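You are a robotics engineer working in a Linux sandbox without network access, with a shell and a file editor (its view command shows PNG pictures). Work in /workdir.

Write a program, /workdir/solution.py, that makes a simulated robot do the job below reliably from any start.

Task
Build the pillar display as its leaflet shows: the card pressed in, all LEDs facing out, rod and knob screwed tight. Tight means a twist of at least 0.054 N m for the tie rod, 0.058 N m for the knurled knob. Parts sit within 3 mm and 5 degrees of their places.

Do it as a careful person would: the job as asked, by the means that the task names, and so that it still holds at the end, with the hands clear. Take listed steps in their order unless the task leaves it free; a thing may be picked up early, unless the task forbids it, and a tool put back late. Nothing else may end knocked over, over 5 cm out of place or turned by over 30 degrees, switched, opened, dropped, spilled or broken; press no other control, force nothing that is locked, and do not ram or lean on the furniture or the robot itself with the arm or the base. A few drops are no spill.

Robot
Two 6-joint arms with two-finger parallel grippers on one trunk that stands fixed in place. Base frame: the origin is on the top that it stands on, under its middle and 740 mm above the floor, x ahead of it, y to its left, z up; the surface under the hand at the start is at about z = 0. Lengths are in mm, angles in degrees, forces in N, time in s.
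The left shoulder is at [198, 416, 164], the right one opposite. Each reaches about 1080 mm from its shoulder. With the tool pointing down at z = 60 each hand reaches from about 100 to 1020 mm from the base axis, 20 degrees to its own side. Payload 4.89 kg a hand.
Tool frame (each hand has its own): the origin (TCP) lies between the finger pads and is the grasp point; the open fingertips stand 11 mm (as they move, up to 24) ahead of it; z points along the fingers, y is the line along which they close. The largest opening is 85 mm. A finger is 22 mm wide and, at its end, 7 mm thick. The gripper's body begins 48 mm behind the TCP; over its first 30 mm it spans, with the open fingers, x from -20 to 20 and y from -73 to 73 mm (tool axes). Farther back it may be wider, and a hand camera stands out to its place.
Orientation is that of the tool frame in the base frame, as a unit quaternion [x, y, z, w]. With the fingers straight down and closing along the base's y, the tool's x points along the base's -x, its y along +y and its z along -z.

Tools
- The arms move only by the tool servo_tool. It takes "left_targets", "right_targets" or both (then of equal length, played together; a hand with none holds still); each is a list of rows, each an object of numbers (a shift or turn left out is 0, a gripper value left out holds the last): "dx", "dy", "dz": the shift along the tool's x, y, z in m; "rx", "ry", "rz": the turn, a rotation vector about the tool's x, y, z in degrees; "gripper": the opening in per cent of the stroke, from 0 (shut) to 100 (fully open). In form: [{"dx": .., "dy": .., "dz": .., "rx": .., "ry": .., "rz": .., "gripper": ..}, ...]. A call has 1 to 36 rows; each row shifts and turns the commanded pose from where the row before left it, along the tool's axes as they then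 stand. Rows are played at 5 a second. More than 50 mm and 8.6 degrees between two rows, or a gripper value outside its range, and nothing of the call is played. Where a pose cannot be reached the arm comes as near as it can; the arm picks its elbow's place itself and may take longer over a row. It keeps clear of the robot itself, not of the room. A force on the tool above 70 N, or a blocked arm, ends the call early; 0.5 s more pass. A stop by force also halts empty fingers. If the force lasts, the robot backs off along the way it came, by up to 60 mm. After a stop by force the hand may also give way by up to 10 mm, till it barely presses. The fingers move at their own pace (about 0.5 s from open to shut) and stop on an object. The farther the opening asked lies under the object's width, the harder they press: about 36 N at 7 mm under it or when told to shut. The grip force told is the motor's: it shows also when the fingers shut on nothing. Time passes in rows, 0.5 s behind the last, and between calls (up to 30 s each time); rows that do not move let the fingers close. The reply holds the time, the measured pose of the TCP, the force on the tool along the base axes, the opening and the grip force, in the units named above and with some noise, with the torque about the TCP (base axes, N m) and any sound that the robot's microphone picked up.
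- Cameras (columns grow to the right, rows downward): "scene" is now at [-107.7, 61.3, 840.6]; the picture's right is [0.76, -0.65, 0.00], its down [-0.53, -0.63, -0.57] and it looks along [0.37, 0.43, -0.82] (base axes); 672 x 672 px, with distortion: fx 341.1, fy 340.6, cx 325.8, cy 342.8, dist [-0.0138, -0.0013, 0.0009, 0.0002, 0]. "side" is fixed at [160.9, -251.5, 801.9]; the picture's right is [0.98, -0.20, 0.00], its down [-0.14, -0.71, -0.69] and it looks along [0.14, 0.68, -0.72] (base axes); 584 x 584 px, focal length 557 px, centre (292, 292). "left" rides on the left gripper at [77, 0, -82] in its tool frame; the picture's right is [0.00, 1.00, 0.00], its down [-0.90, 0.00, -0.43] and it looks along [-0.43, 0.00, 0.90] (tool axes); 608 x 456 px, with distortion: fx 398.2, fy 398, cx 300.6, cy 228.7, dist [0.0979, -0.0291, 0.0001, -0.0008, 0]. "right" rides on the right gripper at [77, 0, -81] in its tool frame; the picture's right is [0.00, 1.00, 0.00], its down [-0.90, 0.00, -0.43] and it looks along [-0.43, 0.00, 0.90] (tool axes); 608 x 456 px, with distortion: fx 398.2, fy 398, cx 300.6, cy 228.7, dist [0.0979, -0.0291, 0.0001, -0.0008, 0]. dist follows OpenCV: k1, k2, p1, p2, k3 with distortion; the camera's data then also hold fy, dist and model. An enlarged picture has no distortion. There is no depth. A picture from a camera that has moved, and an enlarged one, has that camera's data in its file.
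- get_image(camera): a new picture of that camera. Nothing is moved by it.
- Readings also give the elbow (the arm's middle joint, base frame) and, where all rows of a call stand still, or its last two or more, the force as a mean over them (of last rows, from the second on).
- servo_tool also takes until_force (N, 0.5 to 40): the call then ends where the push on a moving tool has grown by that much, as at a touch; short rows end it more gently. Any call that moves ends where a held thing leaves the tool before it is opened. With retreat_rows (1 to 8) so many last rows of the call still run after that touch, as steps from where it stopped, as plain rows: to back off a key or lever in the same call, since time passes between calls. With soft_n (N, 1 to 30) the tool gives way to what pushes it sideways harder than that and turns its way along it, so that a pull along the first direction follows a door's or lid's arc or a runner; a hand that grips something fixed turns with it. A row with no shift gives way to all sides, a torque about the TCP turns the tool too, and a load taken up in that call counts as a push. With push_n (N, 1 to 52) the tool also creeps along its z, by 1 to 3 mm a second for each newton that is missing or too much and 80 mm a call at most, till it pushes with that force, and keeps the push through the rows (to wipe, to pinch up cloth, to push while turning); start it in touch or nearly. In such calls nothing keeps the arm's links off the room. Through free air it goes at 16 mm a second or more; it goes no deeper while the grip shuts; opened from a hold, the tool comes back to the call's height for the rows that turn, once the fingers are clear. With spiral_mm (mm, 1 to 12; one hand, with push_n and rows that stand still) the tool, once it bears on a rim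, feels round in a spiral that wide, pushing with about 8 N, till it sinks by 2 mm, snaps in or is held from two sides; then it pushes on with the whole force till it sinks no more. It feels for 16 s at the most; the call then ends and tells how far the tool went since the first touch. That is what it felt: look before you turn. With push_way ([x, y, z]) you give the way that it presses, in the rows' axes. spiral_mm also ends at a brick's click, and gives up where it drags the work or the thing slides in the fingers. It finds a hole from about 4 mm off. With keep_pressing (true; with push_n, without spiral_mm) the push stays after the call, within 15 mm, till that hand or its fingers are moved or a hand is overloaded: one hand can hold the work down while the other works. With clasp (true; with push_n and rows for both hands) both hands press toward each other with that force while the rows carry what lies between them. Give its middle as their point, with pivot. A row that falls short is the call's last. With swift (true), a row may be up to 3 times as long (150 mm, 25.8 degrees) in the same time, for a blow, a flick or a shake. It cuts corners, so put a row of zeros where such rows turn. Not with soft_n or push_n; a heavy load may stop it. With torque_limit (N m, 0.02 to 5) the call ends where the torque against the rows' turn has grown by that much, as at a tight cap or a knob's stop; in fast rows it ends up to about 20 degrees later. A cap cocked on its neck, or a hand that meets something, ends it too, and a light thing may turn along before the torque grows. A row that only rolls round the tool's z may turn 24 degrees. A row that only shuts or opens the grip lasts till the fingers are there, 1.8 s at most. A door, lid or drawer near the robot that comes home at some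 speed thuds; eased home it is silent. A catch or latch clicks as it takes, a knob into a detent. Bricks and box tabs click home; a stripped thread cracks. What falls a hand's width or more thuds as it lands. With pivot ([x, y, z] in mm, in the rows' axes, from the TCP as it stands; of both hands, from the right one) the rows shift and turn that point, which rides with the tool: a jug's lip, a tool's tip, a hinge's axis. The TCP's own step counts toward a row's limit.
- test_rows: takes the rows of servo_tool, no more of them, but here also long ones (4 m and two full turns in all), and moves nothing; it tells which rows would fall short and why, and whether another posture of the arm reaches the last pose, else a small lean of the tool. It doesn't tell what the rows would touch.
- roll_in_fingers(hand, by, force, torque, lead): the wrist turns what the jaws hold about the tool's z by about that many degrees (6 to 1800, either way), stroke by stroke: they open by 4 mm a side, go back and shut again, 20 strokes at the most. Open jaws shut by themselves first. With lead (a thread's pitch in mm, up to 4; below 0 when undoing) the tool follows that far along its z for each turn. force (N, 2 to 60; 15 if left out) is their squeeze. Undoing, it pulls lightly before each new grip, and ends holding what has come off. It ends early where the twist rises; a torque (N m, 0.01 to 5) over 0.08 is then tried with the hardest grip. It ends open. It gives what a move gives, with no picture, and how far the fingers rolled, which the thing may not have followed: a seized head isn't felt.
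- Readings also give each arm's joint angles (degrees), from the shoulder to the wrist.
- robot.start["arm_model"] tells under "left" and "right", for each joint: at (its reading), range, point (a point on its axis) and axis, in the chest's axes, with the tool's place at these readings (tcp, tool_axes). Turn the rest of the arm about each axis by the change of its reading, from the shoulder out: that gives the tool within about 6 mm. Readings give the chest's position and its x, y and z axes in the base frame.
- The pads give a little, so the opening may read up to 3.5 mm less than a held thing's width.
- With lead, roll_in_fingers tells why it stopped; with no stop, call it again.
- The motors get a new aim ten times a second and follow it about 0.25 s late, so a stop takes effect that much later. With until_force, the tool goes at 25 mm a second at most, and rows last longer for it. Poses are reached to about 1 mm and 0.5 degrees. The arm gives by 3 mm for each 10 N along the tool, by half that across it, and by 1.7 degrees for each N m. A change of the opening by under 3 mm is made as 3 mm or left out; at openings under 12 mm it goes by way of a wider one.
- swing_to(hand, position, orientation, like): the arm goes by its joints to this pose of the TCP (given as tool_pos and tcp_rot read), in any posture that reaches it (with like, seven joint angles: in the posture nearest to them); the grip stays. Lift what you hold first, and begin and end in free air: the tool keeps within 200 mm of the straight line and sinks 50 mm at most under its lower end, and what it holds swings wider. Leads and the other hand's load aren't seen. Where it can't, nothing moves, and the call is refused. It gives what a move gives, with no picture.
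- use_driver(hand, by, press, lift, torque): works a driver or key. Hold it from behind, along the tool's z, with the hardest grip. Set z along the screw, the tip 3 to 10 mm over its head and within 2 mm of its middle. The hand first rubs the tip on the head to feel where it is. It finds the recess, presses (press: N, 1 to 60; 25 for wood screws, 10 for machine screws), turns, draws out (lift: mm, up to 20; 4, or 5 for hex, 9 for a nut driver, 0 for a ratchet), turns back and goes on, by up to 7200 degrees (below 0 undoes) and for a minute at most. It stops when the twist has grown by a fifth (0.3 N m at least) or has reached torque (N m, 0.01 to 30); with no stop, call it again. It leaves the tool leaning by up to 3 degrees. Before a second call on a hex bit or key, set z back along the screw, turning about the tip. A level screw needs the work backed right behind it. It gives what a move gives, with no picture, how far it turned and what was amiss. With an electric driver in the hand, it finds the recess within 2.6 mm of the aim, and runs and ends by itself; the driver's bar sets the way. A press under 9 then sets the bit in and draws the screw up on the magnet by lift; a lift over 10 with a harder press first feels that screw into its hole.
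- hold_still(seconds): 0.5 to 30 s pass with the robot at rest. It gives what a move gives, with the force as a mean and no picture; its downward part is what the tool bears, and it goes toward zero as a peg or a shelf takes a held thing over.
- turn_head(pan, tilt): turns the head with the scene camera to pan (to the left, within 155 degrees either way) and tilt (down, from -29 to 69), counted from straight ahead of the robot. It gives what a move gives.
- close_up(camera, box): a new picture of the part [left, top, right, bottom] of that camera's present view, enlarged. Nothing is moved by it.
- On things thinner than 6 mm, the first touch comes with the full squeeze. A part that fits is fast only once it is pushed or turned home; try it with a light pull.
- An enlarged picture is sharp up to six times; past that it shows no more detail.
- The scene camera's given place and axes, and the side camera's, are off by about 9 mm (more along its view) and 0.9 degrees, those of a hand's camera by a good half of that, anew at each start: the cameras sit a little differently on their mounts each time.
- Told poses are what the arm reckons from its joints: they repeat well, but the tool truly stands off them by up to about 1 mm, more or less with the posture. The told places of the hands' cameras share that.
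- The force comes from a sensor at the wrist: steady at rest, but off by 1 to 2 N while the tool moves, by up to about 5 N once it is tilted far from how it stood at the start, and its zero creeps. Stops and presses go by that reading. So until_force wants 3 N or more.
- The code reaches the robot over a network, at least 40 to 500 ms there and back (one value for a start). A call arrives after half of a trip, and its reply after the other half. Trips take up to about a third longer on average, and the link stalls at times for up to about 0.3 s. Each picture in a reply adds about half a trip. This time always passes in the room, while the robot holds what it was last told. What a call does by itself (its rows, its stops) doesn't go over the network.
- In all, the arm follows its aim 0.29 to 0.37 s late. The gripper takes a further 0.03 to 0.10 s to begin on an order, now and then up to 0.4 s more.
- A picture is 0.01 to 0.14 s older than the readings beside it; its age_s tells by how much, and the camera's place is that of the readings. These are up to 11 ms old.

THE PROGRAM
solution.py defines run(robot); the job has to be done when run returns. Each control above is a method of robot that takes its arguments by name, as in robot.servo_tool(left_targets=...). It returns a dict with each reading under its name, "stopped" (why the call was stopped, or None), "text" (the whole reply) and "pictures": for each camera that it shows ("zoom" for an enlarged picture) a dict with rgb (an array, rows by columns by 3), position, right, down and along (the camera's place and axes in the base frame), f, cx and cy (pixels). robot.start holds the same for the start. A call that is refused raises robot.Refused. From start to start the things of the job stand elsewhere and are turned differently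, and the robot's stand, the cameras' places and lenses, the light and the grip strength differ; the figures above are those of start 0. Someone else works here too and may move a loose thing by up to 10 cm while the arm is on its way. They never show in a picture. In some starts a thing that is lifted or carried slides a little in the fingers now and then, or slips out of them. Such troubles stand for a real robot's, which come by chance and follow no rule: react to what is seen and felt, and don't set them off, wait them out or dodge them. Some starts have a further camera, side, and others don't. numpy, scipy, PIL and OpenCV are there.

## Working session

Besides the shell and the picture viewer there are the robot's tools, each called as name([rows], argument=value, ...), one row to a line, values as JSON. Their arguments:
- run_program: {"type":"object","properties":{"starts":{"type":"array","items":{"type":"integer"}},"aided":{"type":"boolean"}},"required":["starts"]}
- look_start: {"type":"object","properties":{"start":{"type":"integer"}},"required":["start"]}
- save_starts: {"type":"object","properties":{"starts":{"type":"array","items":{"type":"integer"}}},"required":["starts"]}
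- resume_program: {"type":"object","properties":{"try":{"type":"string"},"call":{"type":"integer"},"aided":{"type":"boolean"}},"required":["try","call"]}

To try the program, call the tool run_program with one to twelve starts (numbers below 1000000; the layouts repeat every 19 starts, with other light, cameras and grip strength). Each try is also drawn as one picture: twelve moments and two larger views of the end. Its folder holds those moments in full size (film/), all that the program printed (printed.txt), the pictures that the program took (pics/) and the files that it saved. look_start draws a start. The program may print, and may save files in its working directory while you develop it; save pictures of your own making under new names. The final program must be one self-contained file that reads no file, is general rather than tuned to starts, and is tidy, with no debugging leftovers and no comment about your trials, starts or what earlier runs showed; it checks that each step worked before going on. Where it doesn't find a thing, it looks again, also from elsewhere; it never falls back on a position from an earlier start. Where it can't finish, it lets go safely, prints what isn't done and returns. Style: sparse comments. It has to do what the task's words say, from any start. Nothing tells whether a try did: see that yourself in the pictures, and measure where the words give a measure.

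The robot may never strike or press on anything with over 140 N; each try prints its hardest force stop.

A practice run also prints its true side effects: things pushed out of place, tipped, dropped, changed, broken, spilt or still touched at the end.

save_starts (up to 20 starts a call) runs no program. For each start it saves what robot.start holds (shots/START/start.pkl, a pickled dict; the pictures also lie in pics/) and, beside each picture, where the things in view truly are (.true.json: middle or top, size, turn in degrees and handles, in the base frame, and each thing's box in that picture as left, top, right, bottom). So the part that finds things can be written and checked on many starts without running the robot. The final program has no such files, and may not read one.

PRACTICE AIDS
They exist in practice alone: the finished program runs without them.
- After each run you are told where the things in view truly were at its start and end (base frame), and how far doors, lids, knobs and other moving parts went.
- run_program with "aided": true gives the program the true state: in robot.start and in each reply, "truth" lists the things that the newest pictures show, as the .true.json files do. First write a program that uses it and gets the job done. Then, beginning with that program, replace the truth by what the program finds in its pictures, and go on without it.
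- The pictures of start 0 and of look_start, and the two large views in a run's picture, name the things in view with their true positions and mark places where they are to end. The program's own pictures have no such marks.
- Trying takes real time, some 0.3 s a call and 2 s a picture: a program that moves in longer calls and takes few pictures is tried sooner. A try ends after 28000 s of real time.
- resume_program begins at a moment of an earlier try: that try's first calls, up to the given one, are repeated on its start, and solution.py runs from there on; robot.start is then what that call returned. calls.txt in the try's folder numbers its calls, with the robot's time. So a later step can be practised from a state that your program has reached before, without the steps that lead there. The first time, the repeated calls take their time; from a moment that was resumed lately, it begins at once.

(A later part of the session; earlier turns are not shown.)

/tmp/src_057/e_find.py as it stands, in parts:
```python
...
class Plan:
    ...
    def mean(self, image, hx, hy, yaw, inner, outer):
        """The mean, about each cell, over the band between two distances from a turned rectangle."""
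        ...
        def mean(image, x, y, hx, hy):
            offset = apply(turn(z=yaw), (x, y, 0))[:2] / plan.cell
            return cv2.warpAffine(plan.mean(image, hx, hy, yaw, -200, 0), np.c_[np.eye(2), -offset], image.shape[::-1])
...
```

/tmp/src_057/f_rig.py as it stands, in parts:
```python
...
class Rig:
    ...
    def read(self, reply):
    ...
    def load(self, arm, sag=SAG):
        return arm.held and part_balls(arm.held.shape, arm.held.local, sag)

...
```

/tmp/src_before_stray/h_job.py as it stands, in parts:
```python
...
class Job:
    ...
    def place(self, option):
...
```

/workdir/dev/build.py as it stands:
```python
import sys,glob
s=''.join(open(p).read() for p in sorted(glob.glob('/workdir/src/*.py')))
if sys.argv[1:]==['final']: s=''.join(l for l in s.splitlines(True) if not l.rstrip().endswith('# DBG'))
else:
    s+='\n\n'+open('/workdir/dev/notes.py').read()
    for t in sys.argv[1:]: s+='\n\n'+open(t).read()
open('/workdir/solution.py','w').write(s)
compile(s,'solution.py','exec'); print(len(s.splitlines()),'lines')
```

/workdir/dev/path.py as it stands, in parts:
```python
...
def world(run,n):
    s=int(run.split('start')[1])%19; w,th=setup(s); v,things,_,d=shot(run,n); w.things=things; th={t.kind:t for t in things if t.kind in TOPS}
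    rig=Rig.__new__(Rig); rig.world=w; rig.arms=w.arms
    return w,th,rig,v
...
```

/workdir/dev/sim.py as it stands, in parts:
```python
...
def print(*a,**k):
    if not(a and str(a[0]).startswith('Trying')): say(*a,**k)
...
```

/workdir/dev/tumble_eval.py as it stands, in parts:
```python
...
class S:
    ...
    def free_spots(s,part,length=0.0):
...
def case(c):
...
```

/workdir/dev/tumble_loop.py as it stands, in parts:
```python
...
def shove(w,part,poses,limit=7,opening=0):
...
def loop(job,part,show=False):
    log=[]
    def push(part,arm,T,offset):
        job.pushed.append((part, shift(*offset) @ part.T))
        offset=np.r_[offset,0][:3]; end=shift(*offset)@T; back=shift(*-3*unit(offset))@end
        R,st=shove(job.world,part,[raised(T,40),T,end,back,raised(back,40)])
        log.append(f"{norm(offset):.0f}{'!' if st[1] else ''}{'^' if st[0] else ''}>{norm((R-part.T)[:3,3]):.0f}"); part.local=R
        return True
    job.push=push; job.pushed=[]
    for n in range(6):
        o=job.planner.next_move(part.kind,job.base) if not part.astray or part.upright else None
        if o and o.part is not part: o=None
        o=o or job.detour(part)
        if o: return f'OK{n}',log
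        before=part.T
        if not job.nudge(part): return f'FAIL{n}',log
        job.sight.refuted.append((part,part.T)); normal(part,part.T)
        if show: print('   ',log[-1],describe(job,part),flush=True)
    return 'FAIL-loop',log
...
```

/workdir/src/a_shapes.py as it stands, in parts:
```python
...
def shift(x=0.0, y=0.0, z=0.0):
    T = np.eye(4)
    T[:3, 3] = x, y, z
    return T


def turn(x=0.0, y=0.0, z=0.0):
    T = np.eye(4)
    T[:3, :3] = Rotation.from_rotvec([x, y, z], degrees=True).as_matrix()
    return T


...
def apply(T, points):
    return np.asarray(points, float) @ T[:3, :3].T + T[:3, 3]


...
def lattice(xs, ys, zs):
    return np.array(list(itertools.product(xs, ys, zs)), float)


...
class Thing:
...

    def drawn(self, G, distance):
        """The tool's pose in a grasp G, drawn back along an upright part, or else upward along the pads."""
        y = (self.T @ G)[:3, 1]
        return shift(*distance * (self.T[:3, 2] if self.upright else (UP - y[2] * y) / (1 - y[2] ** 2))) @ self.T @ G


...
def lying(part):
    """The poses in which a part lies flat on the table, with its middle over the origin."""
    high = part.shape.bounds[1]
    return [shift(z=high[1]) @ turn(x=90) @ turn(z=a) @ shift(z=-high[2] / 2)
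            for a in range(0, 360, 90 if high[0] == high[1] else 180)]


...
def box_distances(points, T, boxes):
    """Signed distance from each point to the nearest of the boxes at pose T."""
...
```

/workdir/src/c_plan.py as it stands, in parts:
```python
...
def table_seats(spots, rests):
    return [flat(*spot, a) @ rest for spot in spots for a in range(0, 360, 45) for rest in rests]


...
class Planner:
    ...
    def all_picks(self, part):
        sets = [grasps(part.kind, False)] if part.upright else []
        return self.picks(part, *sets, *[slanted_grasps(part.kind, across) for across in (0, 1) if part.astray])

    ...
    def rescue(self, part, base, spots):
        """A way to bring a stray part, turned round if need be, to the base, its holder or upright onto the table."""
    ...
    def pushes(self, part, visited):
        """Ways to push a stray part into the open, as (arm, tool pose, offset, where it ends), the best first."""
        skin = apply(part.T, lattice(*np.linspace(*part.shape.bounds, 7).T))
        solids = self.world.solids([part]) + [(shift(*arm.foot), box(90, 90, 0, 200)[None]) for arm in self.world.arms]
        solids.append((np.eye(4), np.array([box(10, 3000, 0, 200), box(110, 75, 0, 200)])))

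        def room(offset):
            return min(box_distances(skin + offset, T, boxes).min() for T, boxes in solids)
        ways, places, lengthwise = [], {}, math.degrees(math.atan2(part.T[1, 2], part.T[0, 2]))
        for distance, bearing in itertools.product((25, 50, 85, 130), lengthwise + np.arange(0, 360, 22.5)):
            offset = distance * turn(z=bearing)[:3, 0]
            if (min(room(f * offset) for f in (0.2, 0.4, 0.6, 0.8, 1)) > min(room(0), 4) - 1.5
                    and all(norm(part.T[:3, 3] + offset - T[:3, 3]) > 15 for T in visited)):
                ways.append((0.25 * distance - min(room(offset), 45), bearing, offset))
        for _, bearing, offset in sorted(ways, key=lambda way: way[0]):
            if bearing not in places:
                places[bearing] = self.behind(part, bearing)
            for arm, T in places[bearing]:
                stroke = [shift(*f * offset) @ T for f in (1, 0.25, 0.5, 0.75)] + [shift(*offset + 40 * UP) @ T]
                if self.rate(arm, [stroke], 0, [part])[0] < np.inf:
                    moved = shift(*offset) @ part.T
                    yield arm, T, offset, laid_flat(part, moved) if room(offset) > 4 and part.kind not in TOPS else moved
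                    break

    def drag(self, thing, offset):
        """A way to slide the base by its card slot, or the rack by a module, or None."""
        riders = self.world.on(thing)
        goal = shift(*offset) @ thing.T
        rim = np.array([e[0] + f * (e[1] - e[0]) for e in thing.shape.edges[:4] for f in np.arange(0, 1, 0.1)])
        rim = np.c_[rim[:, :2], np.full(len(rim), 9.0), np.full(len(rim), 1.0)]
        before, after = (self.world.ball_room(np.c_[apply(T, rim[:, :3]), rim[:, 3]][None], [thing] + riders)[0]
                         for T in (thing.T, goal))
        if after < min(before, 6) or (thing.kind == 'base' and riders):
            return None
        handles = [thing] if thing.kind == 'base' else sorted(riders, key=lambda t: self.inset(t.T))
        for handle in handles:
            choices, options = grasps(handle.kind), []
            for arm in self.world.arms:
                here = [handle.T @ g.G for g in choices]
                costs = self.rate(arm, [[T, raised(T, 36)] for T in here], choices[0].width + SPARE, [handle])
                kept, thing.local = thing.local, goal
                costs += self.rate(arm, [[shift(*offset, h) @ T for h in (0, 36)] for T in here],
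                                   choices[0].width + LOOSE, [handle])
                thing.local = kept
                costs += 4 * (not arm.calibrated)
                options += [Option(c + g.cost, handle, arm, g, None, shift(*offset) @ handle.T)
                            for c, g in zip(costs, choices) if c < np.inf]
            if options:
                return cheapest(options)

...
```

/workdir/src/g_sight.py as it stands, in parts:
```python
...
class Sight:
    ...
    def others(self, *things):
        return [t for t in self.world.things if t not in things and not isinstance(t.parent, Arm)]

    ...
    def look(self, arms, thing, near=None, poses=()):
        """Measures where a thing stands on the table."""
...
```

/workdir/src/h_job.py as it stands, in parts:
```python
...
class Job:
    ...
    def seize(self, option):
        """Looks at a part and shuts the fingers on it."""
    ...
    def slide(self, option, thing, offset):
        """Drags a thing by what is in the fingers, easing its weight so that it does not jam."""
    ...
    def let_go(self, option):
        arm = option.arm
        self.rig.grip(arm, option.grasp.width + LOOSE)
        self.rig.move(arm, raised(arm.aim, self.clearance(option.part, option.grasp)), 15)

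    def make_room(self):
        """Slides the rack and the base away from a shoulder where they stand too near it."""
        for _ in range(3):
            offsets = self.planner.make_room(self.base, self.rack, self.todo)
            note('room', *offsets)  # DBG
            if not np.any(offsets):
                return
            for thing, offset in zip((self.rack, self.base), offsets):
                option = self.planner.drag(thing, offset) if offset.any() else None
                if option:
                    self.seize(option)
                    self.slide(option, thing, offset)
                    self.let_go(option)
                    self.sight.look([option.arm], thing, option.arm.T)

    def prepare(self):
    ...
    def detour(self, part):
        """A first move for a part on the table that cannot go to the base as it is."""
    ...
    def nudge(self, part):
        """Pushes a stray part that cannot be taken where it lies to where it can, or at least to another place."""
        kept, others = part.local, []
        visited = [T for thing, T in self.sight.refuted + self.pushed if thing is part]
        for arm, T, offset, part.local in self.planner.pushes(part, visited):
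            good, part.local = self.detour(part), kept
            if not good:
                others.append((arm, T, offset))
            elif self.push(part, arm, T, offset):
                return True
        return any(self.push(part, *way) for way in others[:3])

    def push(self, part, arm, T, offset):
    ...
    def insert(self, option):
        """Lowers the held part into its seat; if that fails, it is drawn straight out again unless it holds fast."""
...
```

```bash
ps aux | grep -c "tumble_loop"; tail -qn1 /tmp/l0.txt /tmp/l1.txt | cut -c1-60; cat /tmp/l0.txt /tmp/l1.txt | sort -k2,2 -k1,1n | sed 's/  */ /g;s/\. / /g;s/\.\]/]/g' | cut -c1-215
```

```text
2
528 module OK1 25>14 20s | mid [165. 235.  17.] up [-0. -1. 
684 card OK0 3s | mid [ 223. -183.   48.] up [-1.  0.  0.] m
398 card FAIL3 25>6 25>4 25>25 21s | mid [324 642 31] up [0 1 0] holder:-0 rod:4 post:23 base:26 | mid [324 667 31] up [-0 1 0] holder:-0 post:0 post:1 rod:3
468 card FAIL0 5s | mid [428 235 45] up [1 1 0] post:-2 holder:-2 post:11 rod:24 | 
506 card OK2 50>22 25>32 78s | mid [319 198 16] up [-1 1 -0] holder:0 | 
542 card FAIL0 10s | mid [410 608 57] up [0 0 1] rod:-2 holder:-0 post:18 post:38 | 
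612 card FAIL0 7s | mid [530 237 23] up [-0 1 -1] leaflet:-2 holder:4 post:19 post:42 | 
684 card OK0 3s | mid [ 223 -183 48] up [-1 0 0] module:-0 rack:0 module:34 base:40 | 
287 knob FAIL0 7s | mid [334 -86 8] up [0 0 1] base:3 module*:29 post*:30 post*:37 | 
18 module OK1 50>17 9s | mid [408 617 23] up [ 1 -1 0] holder:4 | 
19 module OK1 25!>22 9s | mid [393 423 24] up [ 1 1 -0] base:2 rack:12 post*:16 post*:22 | 
26 module FAIL0 6s | mid [306 442 94] up [ 0 -0 1] post*:-1 base:-0 rod*:2 module*:3 | 
54 module OK1 25>13 9s | mid [328 -96 18] up [-1 -1 0] base:2 rack:19 post*:24 module:36 | 
57 module FAIL-loop 130!>1 85!>1 50!>1 85!>1 25!>1 50!>1 172s | mid [ 84 -88 17] up [ 0 -1 -0] mast:-1 knob:1 | mid [ 85 -88 16] up [ 0 -1 -0] mast:-0 knob:1
58 module FAIL-loop 25>24 25!>1 25>18 25>7 50!>24 25>12 103s | mid [ 98 -26 23] up [ 0 1 -0] mast:-12 base:27 knob:34 | mid [125 -17 6] up [-0 1 -0] base:-1 mast:4 post*:25 knob:30
65 module FAIL-loop 130!>4 130!>1 85!>0 85!>3 50!>3 130!>1 88s | mid [ 451 -156 20] up [ 1 -1 -0] rack:1 leaflet:6 | mid [ 462 -154 17] up [ 0 -1 -0] rack:-2 leaflet:1
91 module FAIL0 2s | mid [ 407 -186 27] up [ 1 -1 -0] module:1 base:2 rack:3 module:3 | 
97 module OK2 25>22 25>22 11s | mid [ 329 -140 30] up [ 1 -0 0] base:3 rack:4 post*:9 post*:9 | 
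99 module FAIL0 1s | mid [ 368 -179 26] up [ 1 1 -0] base:0 rack:2 post*:23 module*:40 | 
137 module OK1 130>81 5s | mid [517 -47 22] up [-1 -1 -0] rack:-2 leaflet:-2 | 
166 module FAIL0 4s | mid [236 -3 25] up [1 1 0] base:2 rack:4 knob:5 module*:16 | 
199 module FAIL0 5s | mid [ 451 -181 24] up [-1 1 0] rack:4 leaflet:5 module:7 module:15 | 
238 module FAIL0 5s | mid [312 396 62] up [ 1 -0 1] post*:-2 post*:-2 base:3 rack:10 | 
239 module FAIL0 4s | mid [426 353 22] up [-1 1 0] rack:1 base:3 module:9 module:17 | 
306 module FAIL0 7s | mid [224 562 40] up [-0 1 1] post*:1 base:2 card*:6 post*:17 | 
351 module OK1 50>44 15s | mid [483 215 19] up [-1 -1 0] base:-3 leaflet:-2 post*:17 module*:30 | 
353 module OK3 25!>4 50!>3 50!>5 61s | mid [480 217 17] up [ 0 -1 -0] leaflet:-2 base:27 | 
378 module OK3 25>22 50>44 50>30 24s | mid [203 595 6] up [ 0 -1 0] base:2 holder:23 post*:28 | 
414 module FAIL1 25!>5 7s | mid [387 415 37] up [ 1 -1 0] module:-1 rack:1 module:3 module:5 | mid [388 426 23] up [ 1 -1 0] base:-1 rack:2 module:3 module:4
461 module OK1 25>18 10s | mid [329 396 20] up [ 0 1 -0] rack:3 base:9 knob:21 post*:31 | 
488 module OK2 25>22 130>124 31s | mid [ 330 -138 23] up [-1 -1 0] rack:3 module:8 module:19 cap:29 | 
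522 module FAIL0 12s | mid [98 -1 6] up [ 0 1 -0] mast:10 base:19 rack:27 post*:42 | 
524 module FAIL0 1s | mid [163 -6 55] up [ 1 -0 1] post*:-0 base:2 rack:7 module:13 | 
527 module FAIL0 4s | mid [-28 69 22] up [ 1 -1 0] mast:-10 | 
528 module OK1 25>14 20s | mid [165 235 17] up [-0 -1 -0] holder:-2 base:38 | 
560 module FAIL1 25>20 8s | mid [228 486 26] up [-0 1 0] base:0 rack:3 post*:6 card*:37 | mid [207 479 25] up [-0 1 0] base:1 rack:2 post*:8
411 post FAIL2 25!>5 130>53 46s | mid [184 451 36] up [-1 0 -0] foot:-14 base:1 card*:41 | mid [200 418 7] up [ 0 -1 -0] foot:4 base:5 rack:16 module:38
476 post OK1 25>25 5s | mid [472 282 35] up [ 0 -1 -0] holder:-0 post:1 leaflet:4 post:17 | 
512 post FAIL1 25>4 19s | mid [161 293 7] up [ 1 -0 0] holder:7 foot:22 post:23 | mid [169 294 7] up [ 1 -0 0] holder:2 post:18 foot:30
113 rod FAIL0 16s | mid [168 648 6] up [-0 1 -0] | 
183 rod FAIL-loop 25!>17 50!>1 50>1 85>1 25>18 25>1 85s | mid [386 168 34] up [0 1 0] holder:-0 post:6 post:7 post:14 | mid [402 170 34] up [-0 1 -0] holder:-0 post:4 post:4 post:15
219 rod FAIL1 25>11 26s | mid [145 421 6] up [ 0 1 -0] foot:3 | mid [147 424 6] up [ 0 1 -0] foot:1
472 rod FAIL0 4s | mid [439 141 6] up [-0 1 -0] knob:-1 leaflet:8 holder:10 | 
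```

```bash
pkill -f tumble_loop; cd /workdir/dev && cat > /tmp/p2.py <<'EOF'
import sys; sys.path.insert(0,'/workdir/dev')
from tumble_loop import *
C=pickle.load(open('/workdir/dev/tumbles1.pkl','rb'))
for kind in sys.argv[1:]:
  for s in range(19):
    c=next(c for c in C if c['s']==s and c['kind']==kind)
    job,part=case(c); p=job.planner; spots=job.sight.free_spots(part,part.shape.height/2); out=[]; t0=time.time()
    for spot in spots[:3]:
        for S in table_seats([spot],lying(part)[:1]):
            part.local=S; part.views=[1]; o=p.rescue(part,job.base,spots[:4])
            out.append('.' if o is None and not p.all_picks(part) else 'x' if o is None else o.parent.kind[0] if o.parent else 's')
        out.append(' ')
    print(kind,s,''.join(out),f'{time.time()-t0:.0f}s',flush=True)
EOF
export OMP_NUM_THREADS=1 OPENBLAS_NUM_THREADS=1; (python3 /tmp/p2.py rod > /tmp/o1.txt &); timeout 550 python3 /tmp/p2.py card; cat /tmp/o1.txt
```

```text
card 0 bbbbxxxx xxbhbxbx bbbbhbxx  27s
card 1 bxbbxxxx xbbbbxbb xxbxbbxx  24s
card 2 bbbhbbbb bbbxbhbh xbxbbbbb  28s
card 3 bxbbbbbb bbbbbbbb xbbbbbbb  24s
card 4 xxxbxhhx bbxhxxhx .xxx.hbx  30s
card 5 bbbbbbbb bbbbbxbb bxbbbbbb  12s
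card 6 xxxxbxxx xxxxbxxx xxxxxbxx  24s
card 7 xxxxxbbb xxbbbxxx xxbxbbbx  37s
card 8 bbbbxbbb bbxbxbbb bbbbxbbb  17s
card 9 xxxxxbbx bxxxhbxb xbbbbhbh  26s
card 10 bbbbbbxb xxbbbxxx bbbbbbxx  13s
card 11 xxxxxbxx xxxxxxbx xxxxxx.x  18s
card 12 bbxxhbbb bbxxhxbb bbxxhxxb  14s
card 13 .bbbbxxx xbbbbbbb bbxxbbbb  12s
card 14 xxxxxxxx ..xx.xx. xxxxbxxx  28s
card 15 xxxxxxxx .xxx.xxx .xxx.xxx  13s
card 16 bbh.xxx. xbbxhxxx xx.bhbxx  17s
card 17 xxxxxxbx xxxxbxxb x..bx..x  18s
card 18 .....x.. ........ bx.xxx.x  10s
rod 0 hhhhhhhx hhhhhhxh hhhhhhhx  9s
rod 1 hhhhhhhh hhhhhhhh hhhhhhhh  18s
rod 2 hhhhhhhh hhhhhhhh hhhhhhhh  22s
rod 3 hhhhhhhh hhhhhhhh hhhhhhhh  18s
rod 4 hhhhhhhh hhhhhhhh hhhhhhxh  12s
rod 5 hhhhhhhh hhhhhhhh hhhhhhhh  17s
rod 6 hhhhhhhh hhhhhhhh hhhhhhhh  9s
rod 7 hhhhhhhh hhhhhhhh hhhhhhhh  12s
rod 8 hhxhhhhh hhhhhhxx hhhhhhhh  12s
rod 9 hhxhhhhh hhhhhhhh hhhhhhhh  12s
rod 10 hhxhhhxh hhhhhhxx hhhhhxhx  12s
rod 11 xhxhhhhx xxxhhhhx xhhhhhhx  14s
rod 12 xhxxhhhx xhhhhhxx hhhhxhhh  15s
rod 13 hhhhhhhh hhhhhhhh hhhhhhhh  13s
rod 14 hxhhxhxh hhhhhhhh xxxxxxhh  13s
rod 15 xxxhxxxx .hhh.xxx .hhh.xx.  7s
rod 16 hhhhhhxx xhhxxhhx hxxxxhhh  13s
rod 17 hhhhhhhh hxhxhxhh hhhhhhhh  12s
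rod 18 .hx..xx. .h...x.. .hh.xxx.  5s
```

```bash
cd /workdir && cat > /tmp/e5.py <<'EOF'
import sys; sys.path.insert(0,'dev'); from ed import *
sub('c',"np.arange(0, 360, 22.5)","np.arange(0, 360, 15)")
sub('h',"good, part.local = self.detour(part), kept\n            if not good","good, part.local = len(self.planner.all_picks(part)) > 5, kept\n            if not good")
EOF
python3 /tmp/e5.py && python3 dev/build.py && cd dev && sed -i 's/if part.kind==.cap. and part.T\[2,2\]<0 or/if i in (540,541) or part.kind=="cap" and part.T[2,2]<0 or/' tumble_loop.py
export OMP_NUM_THREADS=1 OPENBLAS_NUM_THREADS=1; (nohup sh -c 'python3 tumble_loop.py 0/2 FAIL; python3 tumble_loop.py 0/2 PUSH' > /tmp/l0.txt 2>&1 &); (nohup sh -c 'python3 tumble_loop.py 1/2 FAIL; python3 tumble_loop.py 1/2 PUSH' > /tmp/l1.txt 2>&1 &); sleep 570; cat /tmp/l0.txt /tmp/l1.txt | wc -l
```

```text
2889 lines
94
```

```bash
sleep 400; cat /tmp/l0.txt /tmp/l1.txt | wc -l; ps aux | grep -c tumble_loop;  cat /tmp/l0.txt /tmp/l1.txt | awk '{print $3}' | sort | uniq -c | tr '\n' ';'; echo; cat /tmp/l0.txt /tmp/l1.txt | grep FAIL | sort -k2,2 -k1,1n | sed 's/  */ /g;s/\. / /g;s/\.\]/]/g' | cut -c1-215
```

```text
94
1
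      7 FAIL-loop;     14 FAIL0;      8 FAIL1;      1 FAIL2;      2 FAIL3;      2 FAIL4;      1 FAIL5;      1 OK0;     34 OK1;      7 OK2;     13 OK3;      3 OK4;      1 OK5;
398 card FAIL3 25>6 25>3 25>23 13s | mid [324 642 31] up [0 1 0] holder:-0 rod:4 post:23 base:26 | mid [326 667 31] up [0 1 0] holder:-0 post:1 post:4 rod:5
468 card FAIL0 4s | mid [428 235 45] up [1 1 0] post:-2 holder:-2 post:11 rod:24 | 
542 card FAIL0 4s | mid [410 608 57] up [0 0 1] rod:-2 holder:-0 post:18 post:38 | 
612 card FAIL0 4s | mid [530 237 23] up [-0 1 -1] leaflet:-2 holder:4 post:19 post:42 | 
26 module FAIL1 25!>4 11s | mid [306 442 94] up [ 0 -0 1] post*:-1 base:-0 rod*:2 module*:3 | mid [309 445 94] up [ 0 -0 1] post*:-3 base:-0 module*:2 rod*:3
58 module FAIL-loop 25>24 25!>1 25>21 25!>2 25!>2 25!>12 54s | mid [ 98 -26 23] up [ 0 1 -0] mast:-12 base:27 knob:34 | mid [121 -6 6] up [-0 1 0] base:-1 mast:1 post*:19 knob:34
65 module FAIL-loop 130!>1 130!>10 130!>0 85!>0 130!>0 85!>0 18s | mid [ 451 -156 20] up [ 1 -1 -0] rack:1 leaflet:6 | mid [ 462 -154 17] up [ 0 -1 -0] rack:-2 leaflet:1
91 module FAIL0 2s | mid [ 407 -186 27] up [ 1 -1 -0] module:1 base:2 rack:3 module:3 | 
99 module FAIL0 1s | mid [ 368 -179 26] up [ 1 1 -0] base:0 rack:2 post*:23 module*:40 | 
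166 module FAIL0 2s | mid [236 -3 25] up [1 1 0] base:2 rack:4 knob:5 module*:16 | 
199 module FAIL0 2s | mid [ 451 -181 24] up [-1 1 0] rack:4 leaflet:5 module:7 module:15 | 
234 module FAIL1 50>50 14s | mid [346 348 44] up [ 0 -1 -0] base:-2 module:0 rack:1 module:3 | mid [388 363 28] up [-0 -1 0] rack:-0 base:-0 module:4 post*:16
238 module FAIL0 3s | mid [312 396 62] up [ 1 -0 1] post*:-2 post*:-2 base:3 rack:10 | 
239 module FAIL1 25!>2 5s | mid [426 353 22] up [-1 1 0] rack:1 base:3 module:9 module:17 | mid [426 353 22] up [-1 1 0] rack:0 base:4 module:9 module:14
306 module FAIL0 4s | mid [224 562 40] up [-0 1 1] post*:1 base:2 card*:6 post*:17 | 
348 module FAIL1 25>19 8s | mid [479 64 24] up [-0 -1 0] base:0 post*:9 leaflet:20 rack:31 | mid [479 47 6] up [ 0 -1 -0] base:-0 leaflet:8 rack:13 post*:20
352 module FAIL2 85>31 25!>1 12s | mid [ 563 -115 21] up [ 0 -1 -0] rack:1 leaflet:4 | mid [ 571 -123 6] up [-0 -1 -0] rack:1 leaflet:4
378 module FAIL4 25>4 25!>1 25!>4 25!>4 20s | mid [203 595 6] up [ 0 -1 0] base:2 holder:23 post*:28 | mid [197 592 6] up [-0 -1 -0] base:8 holder:31 post*:35
379 module FAIL1 85>22 6s | mid [238 357 33] up [ 0 -1 0] base:0 rack:1 post*:12 module:40 | mid [228 357 20] up [ 1 -1 -0] rack:1 base:3 post*:26 module:33
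414 module FAIL4 25>19 25!>1 25!>0 50!>1 14s | mid [387 415 37] up [ 1 -1 0] module:-1 rack:1 module:3 module:5 | mid [370 428 23] up [ 1 -1 -0] base:-3 rack:2 module:3 module:7
417 module FAIL-loop 85!>7 50!>12 50!>2 85!>12 85!>2 50!>2 17s | mid [132 549 6] up [0 1 0] foot:16 base:38 | mid [130 584 6] up [-0 1 -0] base:42
453 module FAIL-loop 25>5 130!>5 50!>2 85!>2 25!>10 50!>10 15s | mid [491 469 64] up [-1 0 -0] leaflet:-2 base:-0 card*:9 post*:15 | mid [480 457 47] up [0 1 0] post*:-2 post*:-2 leaflet:-1 module*:-0
522 module FAIL0 6s | mid [98 -1 6] up [ 0 1 -0] mast:10 base:19 rack:27 post*:42 | 
524 module FAIL0 1s | mid [163 -6 55] up [ 1 -0 1] post*:-0 base:2 rack:7 module:13 | 
527 module FAIL0 4s | mid [-28 69 22] up [ 1 -1 0] mast:-10 | 
560 module FAIL1 25>20 3s | mid [228 486 26] up [-0 1 0] base:0 rack:3 post*:6 card*:37 | mid [207 479 25] up [-0 1 0] base:1 rack:2 post*:8
630 module FAIL0 7s | mid [220 205 67] up [ 1 0 -0] post*:-1 base:-0 post*:3 card*:5 | 
670 module FAIL5 25>20 25>23 25!>4 50!>4 85!>4 15s | mid [494 440 9] up [ 0 1 -0] leaflet:-1 base:-1 post*:23 post*:34 | mid [487 386 6] up [-0 1 0] leaflet:1 rack:7 base:8 module:28
303 post FAIL-loop 25>18 25>2 25>1 25>27 25>22 25>47 29s | mid [225 540 28] up [-1 -0 -0] base:0 post*:18 card*:23 rod*:32 | mid [203 520 7] up [-0 1 0] base:2 rack:21
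408 post FAIL3 130>77 25>21 25>21 13s | mid [254 522 41] up [-1 0 -0] base:-0 card*:9 rod*:22 holder:29 | mid [221 487 7] up [-0 1 0] base:5 rack:29
512 post FAIL1 25!>7 12s | mid [161 293 7] up [ 1 -0 0] holder:7 foot:22 post:23 | mid [171 295 7] up [ 1 0 -0] holder:0 post:16 foot:30
113 rod FAIL0 8s | mid [168 648 6] up [-0 1 -0] | 
149 rod FAIL-loop 130>19 130>2 130>4 25>1 50>4 130>2 25s | mid [284 293 34] up [ 0 1 -0] holder:0 post:4 post:9 post:15 | mid [281 287 34] up [-0 1 -0] holder:-0 post:3 post:3 post:14
183 rod FAIL-loop 25!>17 25>19 25>4 50>1 130>3 85>4 30s | mid [386 168 34] up [0 1 0] holder:-0 post:6 post:7 post:14 | mid [401 170 34] up [-0 1 -0] holder:-0 post:3 post:4 post:14
472 rod FAIL1 25>6 5s | mid [439 141 6] up [-0 1 -0] knob:-1 leaflet:8 holder:10 | mid [437 144 6] up [-0 1 -0] knob:-1 holder:5 leaflet:11
```

```bash
cd /workdir && cat > /tmp/e6.py <<'EOF'
import sys; sys.path.insert(0,'dev'); from ed import *
sub('h',"""            for thing, offset in zip((self.rack, self.base), offsets):
                option = self.planner.drag(thing, offset) if offset.any() else None
                if option:
                    self.seize(option)
                    self.slide(option, thing, offset)
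                    self.let_go(option)
                    self.sight.look([option.arm], thing, option.arm.T)
""","""            for thing, offset in zip((self.rack, self.base), offsets):
                if offset.any():
                    self.drag(thing, offset)
""")
sub('h',"""    def make_room(self):
""","""    def drag(self, thing, offset):
        \"\"\"Takes hold of the base or the rack and slides it; False if there is no way to.\"\"\"
        option = self.planner.drag(thing, offset)
        if option:
            self.seize(option)
            self.slide(option, thing, offset)
            self.let_go(option)
            self.sight.look([option.arm], thing, option.arm.T)
        return bool(option)

    def make_room(self):
""")
sub('h',"        return any(self.push(part, *way) for way in others[:3])\n","""        return (any(self.drag(self.rack, offset) for offset in self.planner.away(self.rack, part))
                or any(self.push(part, *way) for way in others[:3]))
""")
sub('h','"""Pushes a stray part that cannot be taken where it lies to where it can, or at least to another place."""','"""Pushes a stray part to where it can be taken; failing that, the rack away from it, or the part anywhere."""')
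sub('c',"""    def drag(self, thing, offset):
""","""    def away(self, rack, part):
        \"\"\"Offsets that take the rack away from a stray part beside it, and not up to the robot, the best first.\"\"\"
        def room(points, offset=(0, 0)):
            return box_distances(points - np.r_[offset, 0], *rack.solid).min()
        skin, feet = part.skin(), np.array([arm.foot for arm in self.world.arms] + [(0, 0, 0)])
        if room(skin) > 30 or room(skin.mean(0) * (1, 1, 0)) < 1:
            return []
        offsets = sorted((45 * turn(z=a)[:2, 0] for a in range(0, 360, 30)), key=lambda offset: -room(skin, offset))
        return [o for o in offsets if room(skin, o) > room(skin) + 20 and room(feet, o) > min(room(feet), 110)]

    def drag(self, thing, offset):
""")
sub('c',"        skin = apply(part.T, lattice(*np.linspace(*part.shape.bounds, 7).T))\n        solids","        skin = part.skin()\n        solids")
sub('a',"""    def drawn(self, G, distance):
""","""    def skin(self):
        return apply(self.T, lattice(*np.linspace(*self.shape.bounds, 7).T))

    def drawn(self, G, distance):
""")
EOF
python3 /tmp/e6.py && python3 dev/build.py && cd dev && python3 - <<'EOF'
s=open('tumble_loop.py').read()
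s=s.replace("    job.push=push; job.pushed=[]\n","""    def drag(thing,offset):
        if not job.planner.drag(thing,offset): return False
        for k in range(5):
            thing.local=shift(*offset/5)@thing.local
            part.local=shove(job.world,part,[shift(0,0,900)])[0]
        log.append('rack'); return True
    job.push=push; job.pushed=[]; job.drag=drag
""")
open('tumble_loop.py','w').write(s)
EOF
export OMP_NUM_THREADS=1 OPENBLAS_NUM_THREADS=1; I=65,91,99,166,199,234,238,239,348,352,379,414,524,560,670,303,408,522,453; (python3 tumble_loop.py 0/2 $I > /tmp/l0.txt 2>&1 &); python3 tumble_loop.py 1/2 $I > /tmp/l1.txt 2>&1; sleep 45;  cat /tmp/l0.txt /tmp/l1.txt | sort -k2,2 -k1,1n | sed 's/  */ /g;s/\. / /g;s/\.\]/]/g' | cut -c1-215
```

```text
2909 lines
65 module FAIL-loop 130!>1 130!>10 130!>0 85!>0 130!>0 85!>0 17s | mid [ 451 -156 20] up [ 1 -1 -0] rack:1 leaflet:6 | mid [ 462 -154 17] up [ 0 -1 -0] rack:-2 leaflet:1
91 module OK2 rack rack 5s | mid [ 407 -186 27] up [ 1 -1 -0] module:1 base:2 rack:3 module:3 | 
99 module FAIL0 1s | mid [ 368 -179 26] up [ 1 1 -0] base:0 rack:2 post*:23 module*:40 | 
166 module OK2 rack 25>18 6s | mid [236 -3 25] up [1 1 0] base:2 rack:4 knob:5 module*:16 | 
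199 module OK1 rack 4s | mid [ 451 -181 24] up [-1 1 0] rack:4 leaflet:5 module:7 module:15 | 
234 module FAIL1 50>50 13s | mid [346 348 44] up [ 0 -1 -0] base:-2 module:0 rack:1 module:3 | mid [388 363 28] up [-0 -1 0] rack:-0 base:-0 module:4 post*:16
238 module FAIL0 3s | mid [312 396 62] up [ 1 -0 1] post*:-2 post*:-2 base:3 rack:10 | 
239 module FAIL1 25!>2 5s | mid [426 353 22] up [-1 1 0] rack:1 base:3 module:9 module:17 | mid [426 353 22] up [-1 1 0] rack:0 base:4 module:9 module:14
348 module OK4 25>19 rack 25!>5 50!>5 18s | mid [479 64 24] up [-0 -1 0] base:0 post*:9 leaflet:20 rack:31 | 
352 module FAIL2 85>31 25!>1 11s | mid [ 563 -115 21] up [ 0 -1 -0] rack:1 leaflet:4 | mid [ 571 -123 6] up [-0 -1 -0] rack:1 leaflet:4
379 module OK2 85>22 rack 7s | mid [238 357 33] up [ 0 -1 0] base:0 rack:1 post*:12 module:40 | 
414 module OK2 rack rack 7s | mid [387 415 37] up [ 1 -1 0] module:-1 rack:1 module:3 module:5 | 
453 module FAIL-loop 25>5 130!>5 50!>2 85!>2 25!>10 50!>10 15s | mid [491 469 64] up [-1 0 -0] leaflet:-2 base:-0 card*:9 post*:15 | mid [480 457 47] up [0 1 0] post*:-2 post*:-2 leaflet:-1 module*:-0
522 module FAIL4 rack 25!>11 25>21 25!>2 36s | mid [98 -1 6] up [ 0 1 -0] mast:10 base:19 rack:27 post*:42 | mid [77 12 6] up [ 0 1 -0] mast:-10 base:36
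524 module FAIL-loop rack 25!>1 25!>1 50!>1 25!>3 50!>3 35s | mid [163 -6 55] up [ 1 -0 1] post*:-0 base:2 rack:7 module:13 | mid [137 -19 19] up [ 1 -1 0] base:-1 mast:17 post*:22 rack:39
560 module OK3 rack 25>4 50!>2 12s | mid [228 486 26] up [-0 1 0] base:0 rack:3 post*:6 card*:37 | 
670 module OK4 25>20 rack 50>46 25>20 14s | mid [494 440 9] up [ 0 1 -0] leaflet:-1 base:-1 post*:23 post*:34 | 
303 post OK3 25>18 25>2 rack 18s | mid [225 540 28] up [-1 -0 -0] base:0 post*:18 card*:23 rod*:32 | 
408 post FAIL3 130>77 25>21 25>21 14s | mid [254 522 41] up [-1 0 -0] base:-0 card*:9 rod*:22 holder:29 | mid [221 487 7] up [-0 1 0] base:5 rack:29
```

```bash
cd /workdir && cat dev/inject.py; cat dev/chk.py
```

```text
import copy,traceback
PLAN=dict(drop=0.1,slide=0.15,kinds=dict(card=2,rod=2,cap=3,knob=4),mover=0.15)
def run(robot):
    job=Job(robot); start_notes(job); rig=job.rig
    rng=np.random.default_rng(int(abs(robot.start['right_tool_pos'][1])*10+robot.start['pictures']['scene']['rgb'].sum()%1000))
    S=dict(mode=None,done=set(),stage='')
    take,move,aim,insert=job.take,rig.move,job.aim,job.insert
    def drop(arm):
        S['mode']=None; note('INJECT drop',arm.held.kind,np.round(arm.T[:3,3]))
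        rig.servo(arm,[{'gripper':min((arm.opening+4)/0.852,100)},{},{},{},{},{}]); rig.servo(arm,[{'gripper':0}])
        raise Dropped('injected')
    def take2(o):
        part,arm,kind=o.part,o.arm,o.part.kind; S['stage']='take'; S['mode']=None
        fresh=id(part) not in S['done']; u=rng.random(); w0=(PLAN['kinds'] or {}).get(kind,1)
        if fresh and u<PLAN['slide'] and kind not in('cap','knob'):
            G=o.grasp; s=rng.uniform(0.15,1)*{'card':15,'rod':42,'post':27,'module':24}[kind]
            aside=apply(G.G,(0,0,PAD))[0]; w=rng.uniform(-1,1)*s/12
            fake=copy.copy(G); fake.G=shift(z=s)@G.G@shift(z=PAD)@turn(y=w)@shift(z=-PAD)
            if kind=='module':
                P=apply(shift(z=s)@G.G,(0,0,PAD)); w=-math.copysign(rng.uniform(0.1,0.4)*s,aside); fake.G=shift(*P)@turn(y=-w)@shift(*-P)@shift(z=s)@G.G
            if kind=='rod' and s>26: fake.width=6
            o.grasp=fake
            try: r=take(o)
            finally: o.grasp=G
            S['done'].add(id(part)); part.local=part.local@fake.G@inv(G.G); note('INJECT slide',kind,f'{s:.0f} {w:.1f}'); return r
        r=take(o); S['done'].add(id(part))
        if fresh and rng.random()<PLAN['drop']*w0: S['mode']=rng.choice(['travel'])
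        if S['mode']=='lift' : move(arm,shift(*rng.uniform(-4,4,2),rng.uniform(-15,5))@arm.aim); drop(arm)
        return r
    def move2(arm,poses,*a,**k):
        P=np.array(poses).reshape(-1,4,4)
        if S['mode']=='travel' and arm.held and len(P)>4 and norm(P[-1,:2,3]-arm.T[:2,3])>60:
            move(arm,P[:rng.integers(len(P)//4+1,len(P)*3//4+1)],*a,**k); drop(arm)
        return move(arm,poses,*a,**k)
    def insert2(o):
        if S['mode']: drop(o.arm)
        return insert(o)
    look=job.sight.look
    def look2(arms,thing,*a,**k):
        if thing not in job.sight.unchecked and (thing.kind,) not in S['done'] and rng.random()<PLAN['mover']:
            S['done'].add((thing.kind,)); d=rng.uniform(25,100)*turn(z=rng.uniform(0,360))[:2,0]; w=rng.uniform(-25,25)
            thing.local=shift(*d)@thing.local@turn(z=w); note('INJECT mover',thing.kind,d.round(),round(w))
        return look(arms,thing,*a,**k)
    job.sight.look=look2
    step=job.step
    def step2():
        if rig.reply['time_s']>3800: raise Hopeless('out of time')
        step()
    job.step=step2
    job.take,rig.move,job.insert=take2,move2,insert2
    try: job.build(); print('built')
    except Trouble as t: print('Stopped',t,job.todo); note('STOP',t)
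    except Exception: print(traceback.format_exc()[-900:]); note('CRASH')
    job.withdraw()
    import resource; print('MB',resource.getrusage(resource.RUSAGE_SELF).ru_maxrss//1024,'cpu',round(time.process_time()))
import sys,glob,re
for d in sorted(glob.glob(f'/workdir/runs/{sys.argv[1]}*')):
    print('==',d.split('/')[-1])
    L=open(d+'/log.txt').read().splitlines(); prev=''
    for l in L:
        w=l.split(); k=w[1]; nums=lambda s:[float(x) for x in re.findall(r'-?\d+\.?\d*',s)]
        B=re.findall(r'\[([^\]]*)\]',l); s=re.search(r' s=([\d.]+)',l); s=float(s.group(1)) if s else 1
        T=re.search(r'TRUE \[([^\]]*)\] tilt (\d+)',l); bad=T and (max(map(abs,nums(T.group(1))))>3.0 or int(T.group(2))>3)
        show= k in('trouble','dropped','room','far','near','found','slide','INJECT','STOP','CRASH','pin2') and not (k=='room' and '[0. 0.] [0. 0.]' in l) \
          or k=='survey' and min(nums(l)[-5:])<0.86 or k=='eye' and float(w[-1])>0.3 or k=='look' and s<0.55 or k in('seated','pin') and (s<0.42 or bad) and not (k=='pin' and '-0.' in w[3]) \
          or k=='hand' and (w[3]=='2' or bad) or k=='over' and '[0 0]' not in l and '[0 0]' in prev or k=='card' and w[2] in ('25','38') or k=='leaflet' and 'None' in l \
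          or k=='choose' and w[5]!='base' or k=='pull' and float(w[-1])<3 or k=='there' and s<0.35 or k=='seize' and w[3]=='True'
        if k=='over': prev=l
        if k=='trouble' and 'injected' in l or k=='dropped' and 'INJECT' in last: show=False
        last=l
        if show:
            l=re.sub(r' n=\d+ s=[\d.]+ \[[^\]]*\]','',l) if k in('hand',) else re.sub(r'(s=[\d.]+) \[[^\]]*\]',r'\1',l)
            l=re.sub(r'(\d\.\d)\d+',r'\1',l) if k in('hand','found','pin','pin2','over','seize') else l
            print(re.sub(r'\[ ','[',re.sub(r' +',' ',l))[:130])
    print('rolls',[int(float(re.search(r'([\d.]+) \[',l).group(1))) for l in L if ' roll ' in l],'locates',sum(' locate ' in l for l in L),'hops',sum(' over ' in l and '[0 0]' not in l for l in L),'end',L[-1][:40])
```

```bash
cd /workdir && sed -i "s/^PLAN=.*/PLAN=dict(drop=0.1,slide=0.05,kinds=dict(card=6,rod=2,module=6,cap=0,knob=2),mover=0.0)/" dev/inject.py && python3 dev/build.py dev/inject.py
```

```text
2966 lines
```

run_program(starts=[1009,1011,1013,1021])

```text
start 1009: the program ran to its end; ended at 2226 s after 702 calls; force stops 0; side effects: none; picture: runs/059_start1009/film.png
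truly, at the start (base frame, mm): pillar base middle [356.0, -71.0, 21.0], turned 153.0 degrees; corner post middle [326.0, 226.0, 75.0], turned -102.0 degrees; corner post middle [315.0, 172.0, 75.0], turned -102.0 degrees; corner post middle [389.0, 212.0, 75.0], turned -102.0 degrees; corner post middle [378.0, 158.0, 75.0], turned -102.0 degrees; narrow led module middle [310.0, -230.0, 64.0], turned -99.0 degrees; narrow led module middle [363.0, -239.0, 64.0], turned -99.0 degrees; narrow led module middle [416.0, -248.0, 64.0], turned -99.0 degrees; narrow led module middle [470.0, -256.0, 64.0], turned -99.0 degrees; pillar cap middle [489.0, -412.0, 13.0], turned 26.0 degrees; player card middle [367.0, 105.0, 34.0], turned -102.0 degrees; tie rod middle [301.0, 120.0, 83.0], turned -102.0 degrees; knurled knob middle [169.0, -167.0, 9.0], turned -170.0 degrees; pillar leaflet middle [627.0, -54.0, 133.0], turned -90.0 degrees; carrying handle middle [471.0, -620.0, 26.0], turned -90.0 degrees; side lock middle [409.0, -588.0, 16.0], turned -90.0 degrees
truly, at the end (base frame, mm): pillar base middle [356.0, -71.0, 21.0], turned 153.0 degrees; corner post middle [339.0, -21.0, 85.0], turned -117.0 degrees; corner post middle [305.0, -88.0, 85.0], turned -117.0 degrees; corner post middle [372.0, -121.0, 85.0], turned -115.0 degrees; corner post middle [406.0, -54.0, 85.0], turned -117.0 degrees; narrow led module middle [339.0, -105.0, 94.0], turned -26.0 degrees; narrow led module middle [321.0, -54.0, 94.0], turned -116.0 degrees; narrow led module middle [372.0, -37.0, 94.0], turned 154.0 degrees; narrow led module middle [389.0, -88.0, 94.0], turned 63.0 degrees; pillar cap middle [356.0, -71.0, 161.0], turned 64.0 degrees; player card middle [348.0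, -86.0, 65.0], turned 153.0 degrees; tie rod middle [356.0, -71.0, 105.0], turned -112.0 degrees; knurled knob middle [356.0, -71.0, 183.0], turned 168.0 degrees; module holder middle [390.0, -243.0, 14.0], turned -99.0 degrees; pillar leaflet middle [627.0, -54.0, 133.0], turned -90.0 degrees; post holder middle [346.0, 165.0, 14.0], turned -102.0 degrees
Trying again: injected.
Trying again: the card could not be taken where it lay.
Trying again: the card could not be taken where it lay.
Trying again: the base has to be looked at again.
Trying again: the card left the fingers.
Trying again: the card could not be taken where it lay.
Trying again: the card could not be taken where it lay.
Trying again: injected.
Trying again: injected.
Trying again: the module is not where it was seen.
built
MB 761 cpu 386

start 1011: the program ran to its end; ended at 2414 s after 774 calls; force stops 0; side effects: pillar knob on the floor; picture: runs/059_start1011/film.png
truly, at the start (base frame, mm): pillar base middle [349.0, 54.0, 21.0], turned -154.0 degrees; corner post middle [224.0, 328.0, 75.0], turned -91.0 degrees; corner post middle [223.0, 273.0, 75.0], turned -91.0 degrees; corner post middle [288.0, 327.0, 75.0], turned -91.0 degrees; corner post middle [287.0, 272.0, 75.0], turned -91.0 degrees; narrow led module middle [237.0, -103.0, 64.0], turned -92.0 degrees; narrow led module middle [291.0, -105.0, 64.0], turned -92.0 degrees; narrow led module middle [345.0, -107.0, 64.0], turned -92.0 degrees; narrow led module middle [399.0, -108.0, 64.0], turned -92.0 degrees; pillar cap middle [135.0, -257.0, 13.0], turned 144.0 degrees; player card middle [286.0, 217.0, 34.0], turned -91.0 degrees; tie rod middle [219.0, 220.0, 83.0], turned -91.0 degrees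; knurled knob middle [178.0, -4.0, 9.0], turned -139.0 degrees; pillar leaflet middle [570.0, 154.0, 133.0], turned -88.0 degrees; post holder middle [255.0, 273.0, 14.0], turned -91.0 degrees; module holder middle [318.0, -106.0, 14.0], turned -92.0 degrees
truly, at the end (base frame, mm): pillar base middle [349.0, 54.0, 21.0], turned -154.0 degrees; corner post middle [331.0, 3.0, 85.0], turned -153.0 degrees; corner post middle [399.0, 36.0, 85.0], turned -154.0 degrees; corner post middle [298.0, 71.0, 85.0], turned -155.0 degrees; corner post middle [365.0, 104.0, 85.0], turned -154.0 degrees; narrow led module middle [314.0, 36.0, 94.0], turned -63.0 degrees; narrow led module middle [332.0, 87.0, 94.0], turned -153.0 degrees; narrow led module middle [365.0, 20.0, 94.0], turned 27.0 degrees; narrow led module middle [382.0, 70.0, 94.0], turned -64.0 degrees; pillar cap middle [349.0, 53.0, 161.0], turned 116.0 degrees; player card middle [356.0, 38.0, 65.0], turned -154.0 degrees; tie rod middle [349.0, 54.0, 105.0], turned -63.0 degrees; knurled knob middle [-1178.0, 517.0, -726.0], turned 1.0 degrees
Trying again: injected.
Trying again: the post has slid in the fingers.
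Trying again: the module has slid in the fingers.
Trying again: injected.
Trying again: injected.
Trying again: the rack has to be looked at again.
Trying again: the module left the fingers.
Trying again: the module left the fingers.
Trying again: injected.
Trying again: the knob could not be taken where it lay.
Trying again: the knob could not be taken where it lay.
Trying again: the left arm has no free path.
Trying again: the knob is not where it was seen.
Trying again: the knob could not be taken where it lay.
Trying again: the fingers missed the knob.
Trying again: the right arm has no free path.
Trying again: the right arm has no free path.
Trying again: the right arm has no free path.
Trying again: the right arm has no free path.
Trying again: the right arm has no free path.
Stopped the right arm has no free path ['knob']
MB 770 cpu 501

start 1013: the program ran to its end; ended at 2457 s after 742 calls; force stops 0; side effects: pillar module was dropped, not set down; pillar module was dropped, not set down; pillar module was dropped, not set down; picture: runs/059_start1013/film.png
truly, at the start (base frame, mm): pillar base middle [347.0, 459.0, 21.0], turned -54.0 degrees; corner post middle [354.0, 747.0, 75.0], turned -115.0 degrees; corner post middle [331.0, 697.0, 75.0], turned -115.0 degrees; corner post middle [412.0, 720.0, 75.0], turned -115.0 degrees; corner post middle [389.0, 670.0, 75.0], turned -115.0 degrees; narrow led module middle [243.0, 287.0, 64.0], turned -92.0 degrees; narrow led module middle [297.0, 285.0, 64.0], turned -92.0 degrees; narrow led module middle [351.0, 283.0, 64.0], turned -92.0 degrees; narrow led module middle [405.0, 280.0, 64.0], turned -92.0 degrees; pillar cap middle [362.0, 136.0, 13.0], turned 34.0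 degrees; player card middle [366.0, 620.0, 34.0], turned -115.0 degrees; tie rod middle [306.0, 650.0, 83.0], turned -115.0 degrees; knurled knob middle [562.0, 204.0, 9.0], turned 6.0 degrees; pillar leaflet middle [618.0, 461.0, 133.0], turned -88.0 degrees; magnet foot middle [312.0, -14.0, 18.0], turned -90.0 degrees; side lock middle [409.0, -38.0, 16.0], turned -90.0 degrees
truly, at the end (base frame, mm): pillar base middle [347.0, 459.0, 21.0], turned -54.0 degrees; corner post middle [355.0, 512.0, 85.0], turned -143.0 degrees; corner post middle [400.0, 451.0, 85.0], turned -145.0 degrees; corner post middle [294.0, 467.0, 85.0], turned 36.0 degrees; corner post middle [339.0, 407.0, 85.0], turned -145.0 degrees; narrow led module middle [377.0, 482.0, 94.0], turned -54.0 degrees; narrow led module middle [370.0, 428.0, 94.0], turned 37.0 degrees; narrow led module middle [324.0, 489.0, 94.0], turned -144.0 degrees; narrow led module middle [316.0, 437.0, 94.0], turned -54.0 degrees; pillar cap middle [348.0, 459.0, 161.0], turned 126.0 degrees; player card middle [361.0, 469.0, 65.0], turned 126.0 degrees; tie rod middle [347.0, 459.0, 105.0], turned -139.0 degrees; knurled knob middle [347.0, 459.0, 183.0], turned 105.0 degrees; module holder middle [340.0, 283.0, 14.0], turned -92.0 degrees; pillar leaflet middle [618.0, 461.0, 133.0], turned -88.0 degrees; post holder middle [360.0, 683.0, 14.0], turned -115.0 degrees
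Trying again: injected.
Trying again: injected.
Trying again: injected.
Trying again: injected.
Trying again: injected.
Trying again: injected.
Trying again: the module could not be taken where it lay.
Trying again: the module could not be taken where it lay.
built
MB 768 cpu 446

start 1021: the program ran to its end; ended at 3877 s after 1140 calls; force stops 0; side effects: pillar post was dropped, not set down; pillar module was dropped, not set down; pillar post was dropped, not set down; picture: runs/059_start1021/film.png
truly, at the start (base frame, mm): pillar base middle [218.0, 65.0, 21.0], turned -93.0 degrees; corner post middle [197.0, 319.0, 75.0], turned -77.0 degrees; corner post middle [209.0, 266.0, 75.0], turned -77.0 degrees; corner post middle [259.0, 334.0, 75.0], turned -77.0 degrees; corner post middle [272.0, 280.0, 75.0], turned -77.0 degrees; narrow led module middle [132.0, -146.0, 64.0], turned -64.0 degrees; narrow led module middle [181.0, -122.0, 64.0], turned -64.0 degrees; narrow led module middle [229.0, -98.0, 64.0], turned -64.0 degrees; narrow led module middle [278.0, -74.0, 64.0], turned -64.0 degrees; pillar cap middle [174.0, -307.0, 13.0], turned 175.0 degrees; player card middle [284.0, 227.0, 34.0], turned -77.0 degrees; tie rod middle [218.0, 213.0, 83.0], turned -77.0 degrees; knurled knob middle [364.0, -294.0, 9.0], turned 134.0 degrees; pillar leaflet middle [475.0, 24.0, 133.0], turned -97.0 degrees; carrying handle middle [421.0, -470.0, 26.0], turned -90.0 degrees; lock holder middle [385.0, -470.0, 7.0], turned -90.0 degrees
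truly, at the end (base frame, mm): pillar base middle [218.0, 65.0, 21.0], turned -93.0 degrees; corner post middle [257.0, 101.0, 85.0], turned -3.0 degrees; corner post middle [179.0, 30.0, 85.0], turned 177.0 degrees; corner post middle [253.0, 26.0, 85.0], turned -93.0 degrees; corner post middle [183.0, 105.0, 85.0], turned -93.0 degrees; narrow led module middle [159.0, -23.0, 20.0], turned 79.0 degrees; narrow led module middle [203.0, -158.0, 64.0], turned -66.0 degrees; narrow led module middle [253.0, -137.0, 64.0], turned -65.0 degrees; narrow led module middle [301.0, -113.0, 64.0], turned -65.0 degrees; pillar cap middle [174.0, -307.0, 13.0], turned 175.0 degrees; player card middle [235.0, 64.0, 65.0], turned -93.0 degrees; tie rod middle [218.0, 65.0, 105.0], turned -88.0 degrees; knurled knob middle [364.0, -294.0, 9.0], turned 134.0 degrees; module holder middle [228.0, -147.0, 14.0], turned -65.0 degrees; pillar leaflet middle [475.0, 24.0, 133.0], turned -97.0 degrees; post holder middle [241.0, 273.0, 14.0], turned -77.0 degrees
Trying again: injected.
Trying again: the card could not be taken where it lay.
Trying again: injected.
Trying again: injected.
Trying again: injected.
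Trying again: the module could not be taken where it lay.
Trying again: the module could not be taken where it lay.
Trying again: the module could not be taken where it lay.
Trying again: the module could not be taken where it lay.
Trying again: the module could not be taken where it lay.
Trying again: the module could not be taken where it lay.
Trying again: the module could not be taken where it lay.
Trying again: the module could not be taken where it lay.
Trying again: the module could not be taken where it lay.
Trying again: the module could not be taken where it lay.
Trying again: the module could not be taken where it lay.
Trying again: the module could not be taken where it lay.
Trying again: the module could not be taken where it lay.
Trying again: the module could not be taken where it lay.
Trying again: the module could not be taken where it lay.
Trying again: the module could not be taken where it lay.
Trying again: the module could not be taken where it lay.
Trying again: the module could not be taken where it lay.
Trying again: the module could not be taken where it lay.
Trying again: the module could not be taken where it lay.
Trying again: the module could not be taken where it lay.
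Trying again: the module could not be taken where it lay.
Trying again: the module could not be taken where it lay.
Trying again: the module could not be taken where it lay.
Trying again: the module could not be taken where it lay.
Trying again: the module could not be taken where it lay.
Trying again: the module could not be taken where it lay.
Stopped out of time ['module', 'module', 'module', 'module', 'cap', 'knob']
MB 729 cpu 1490
```

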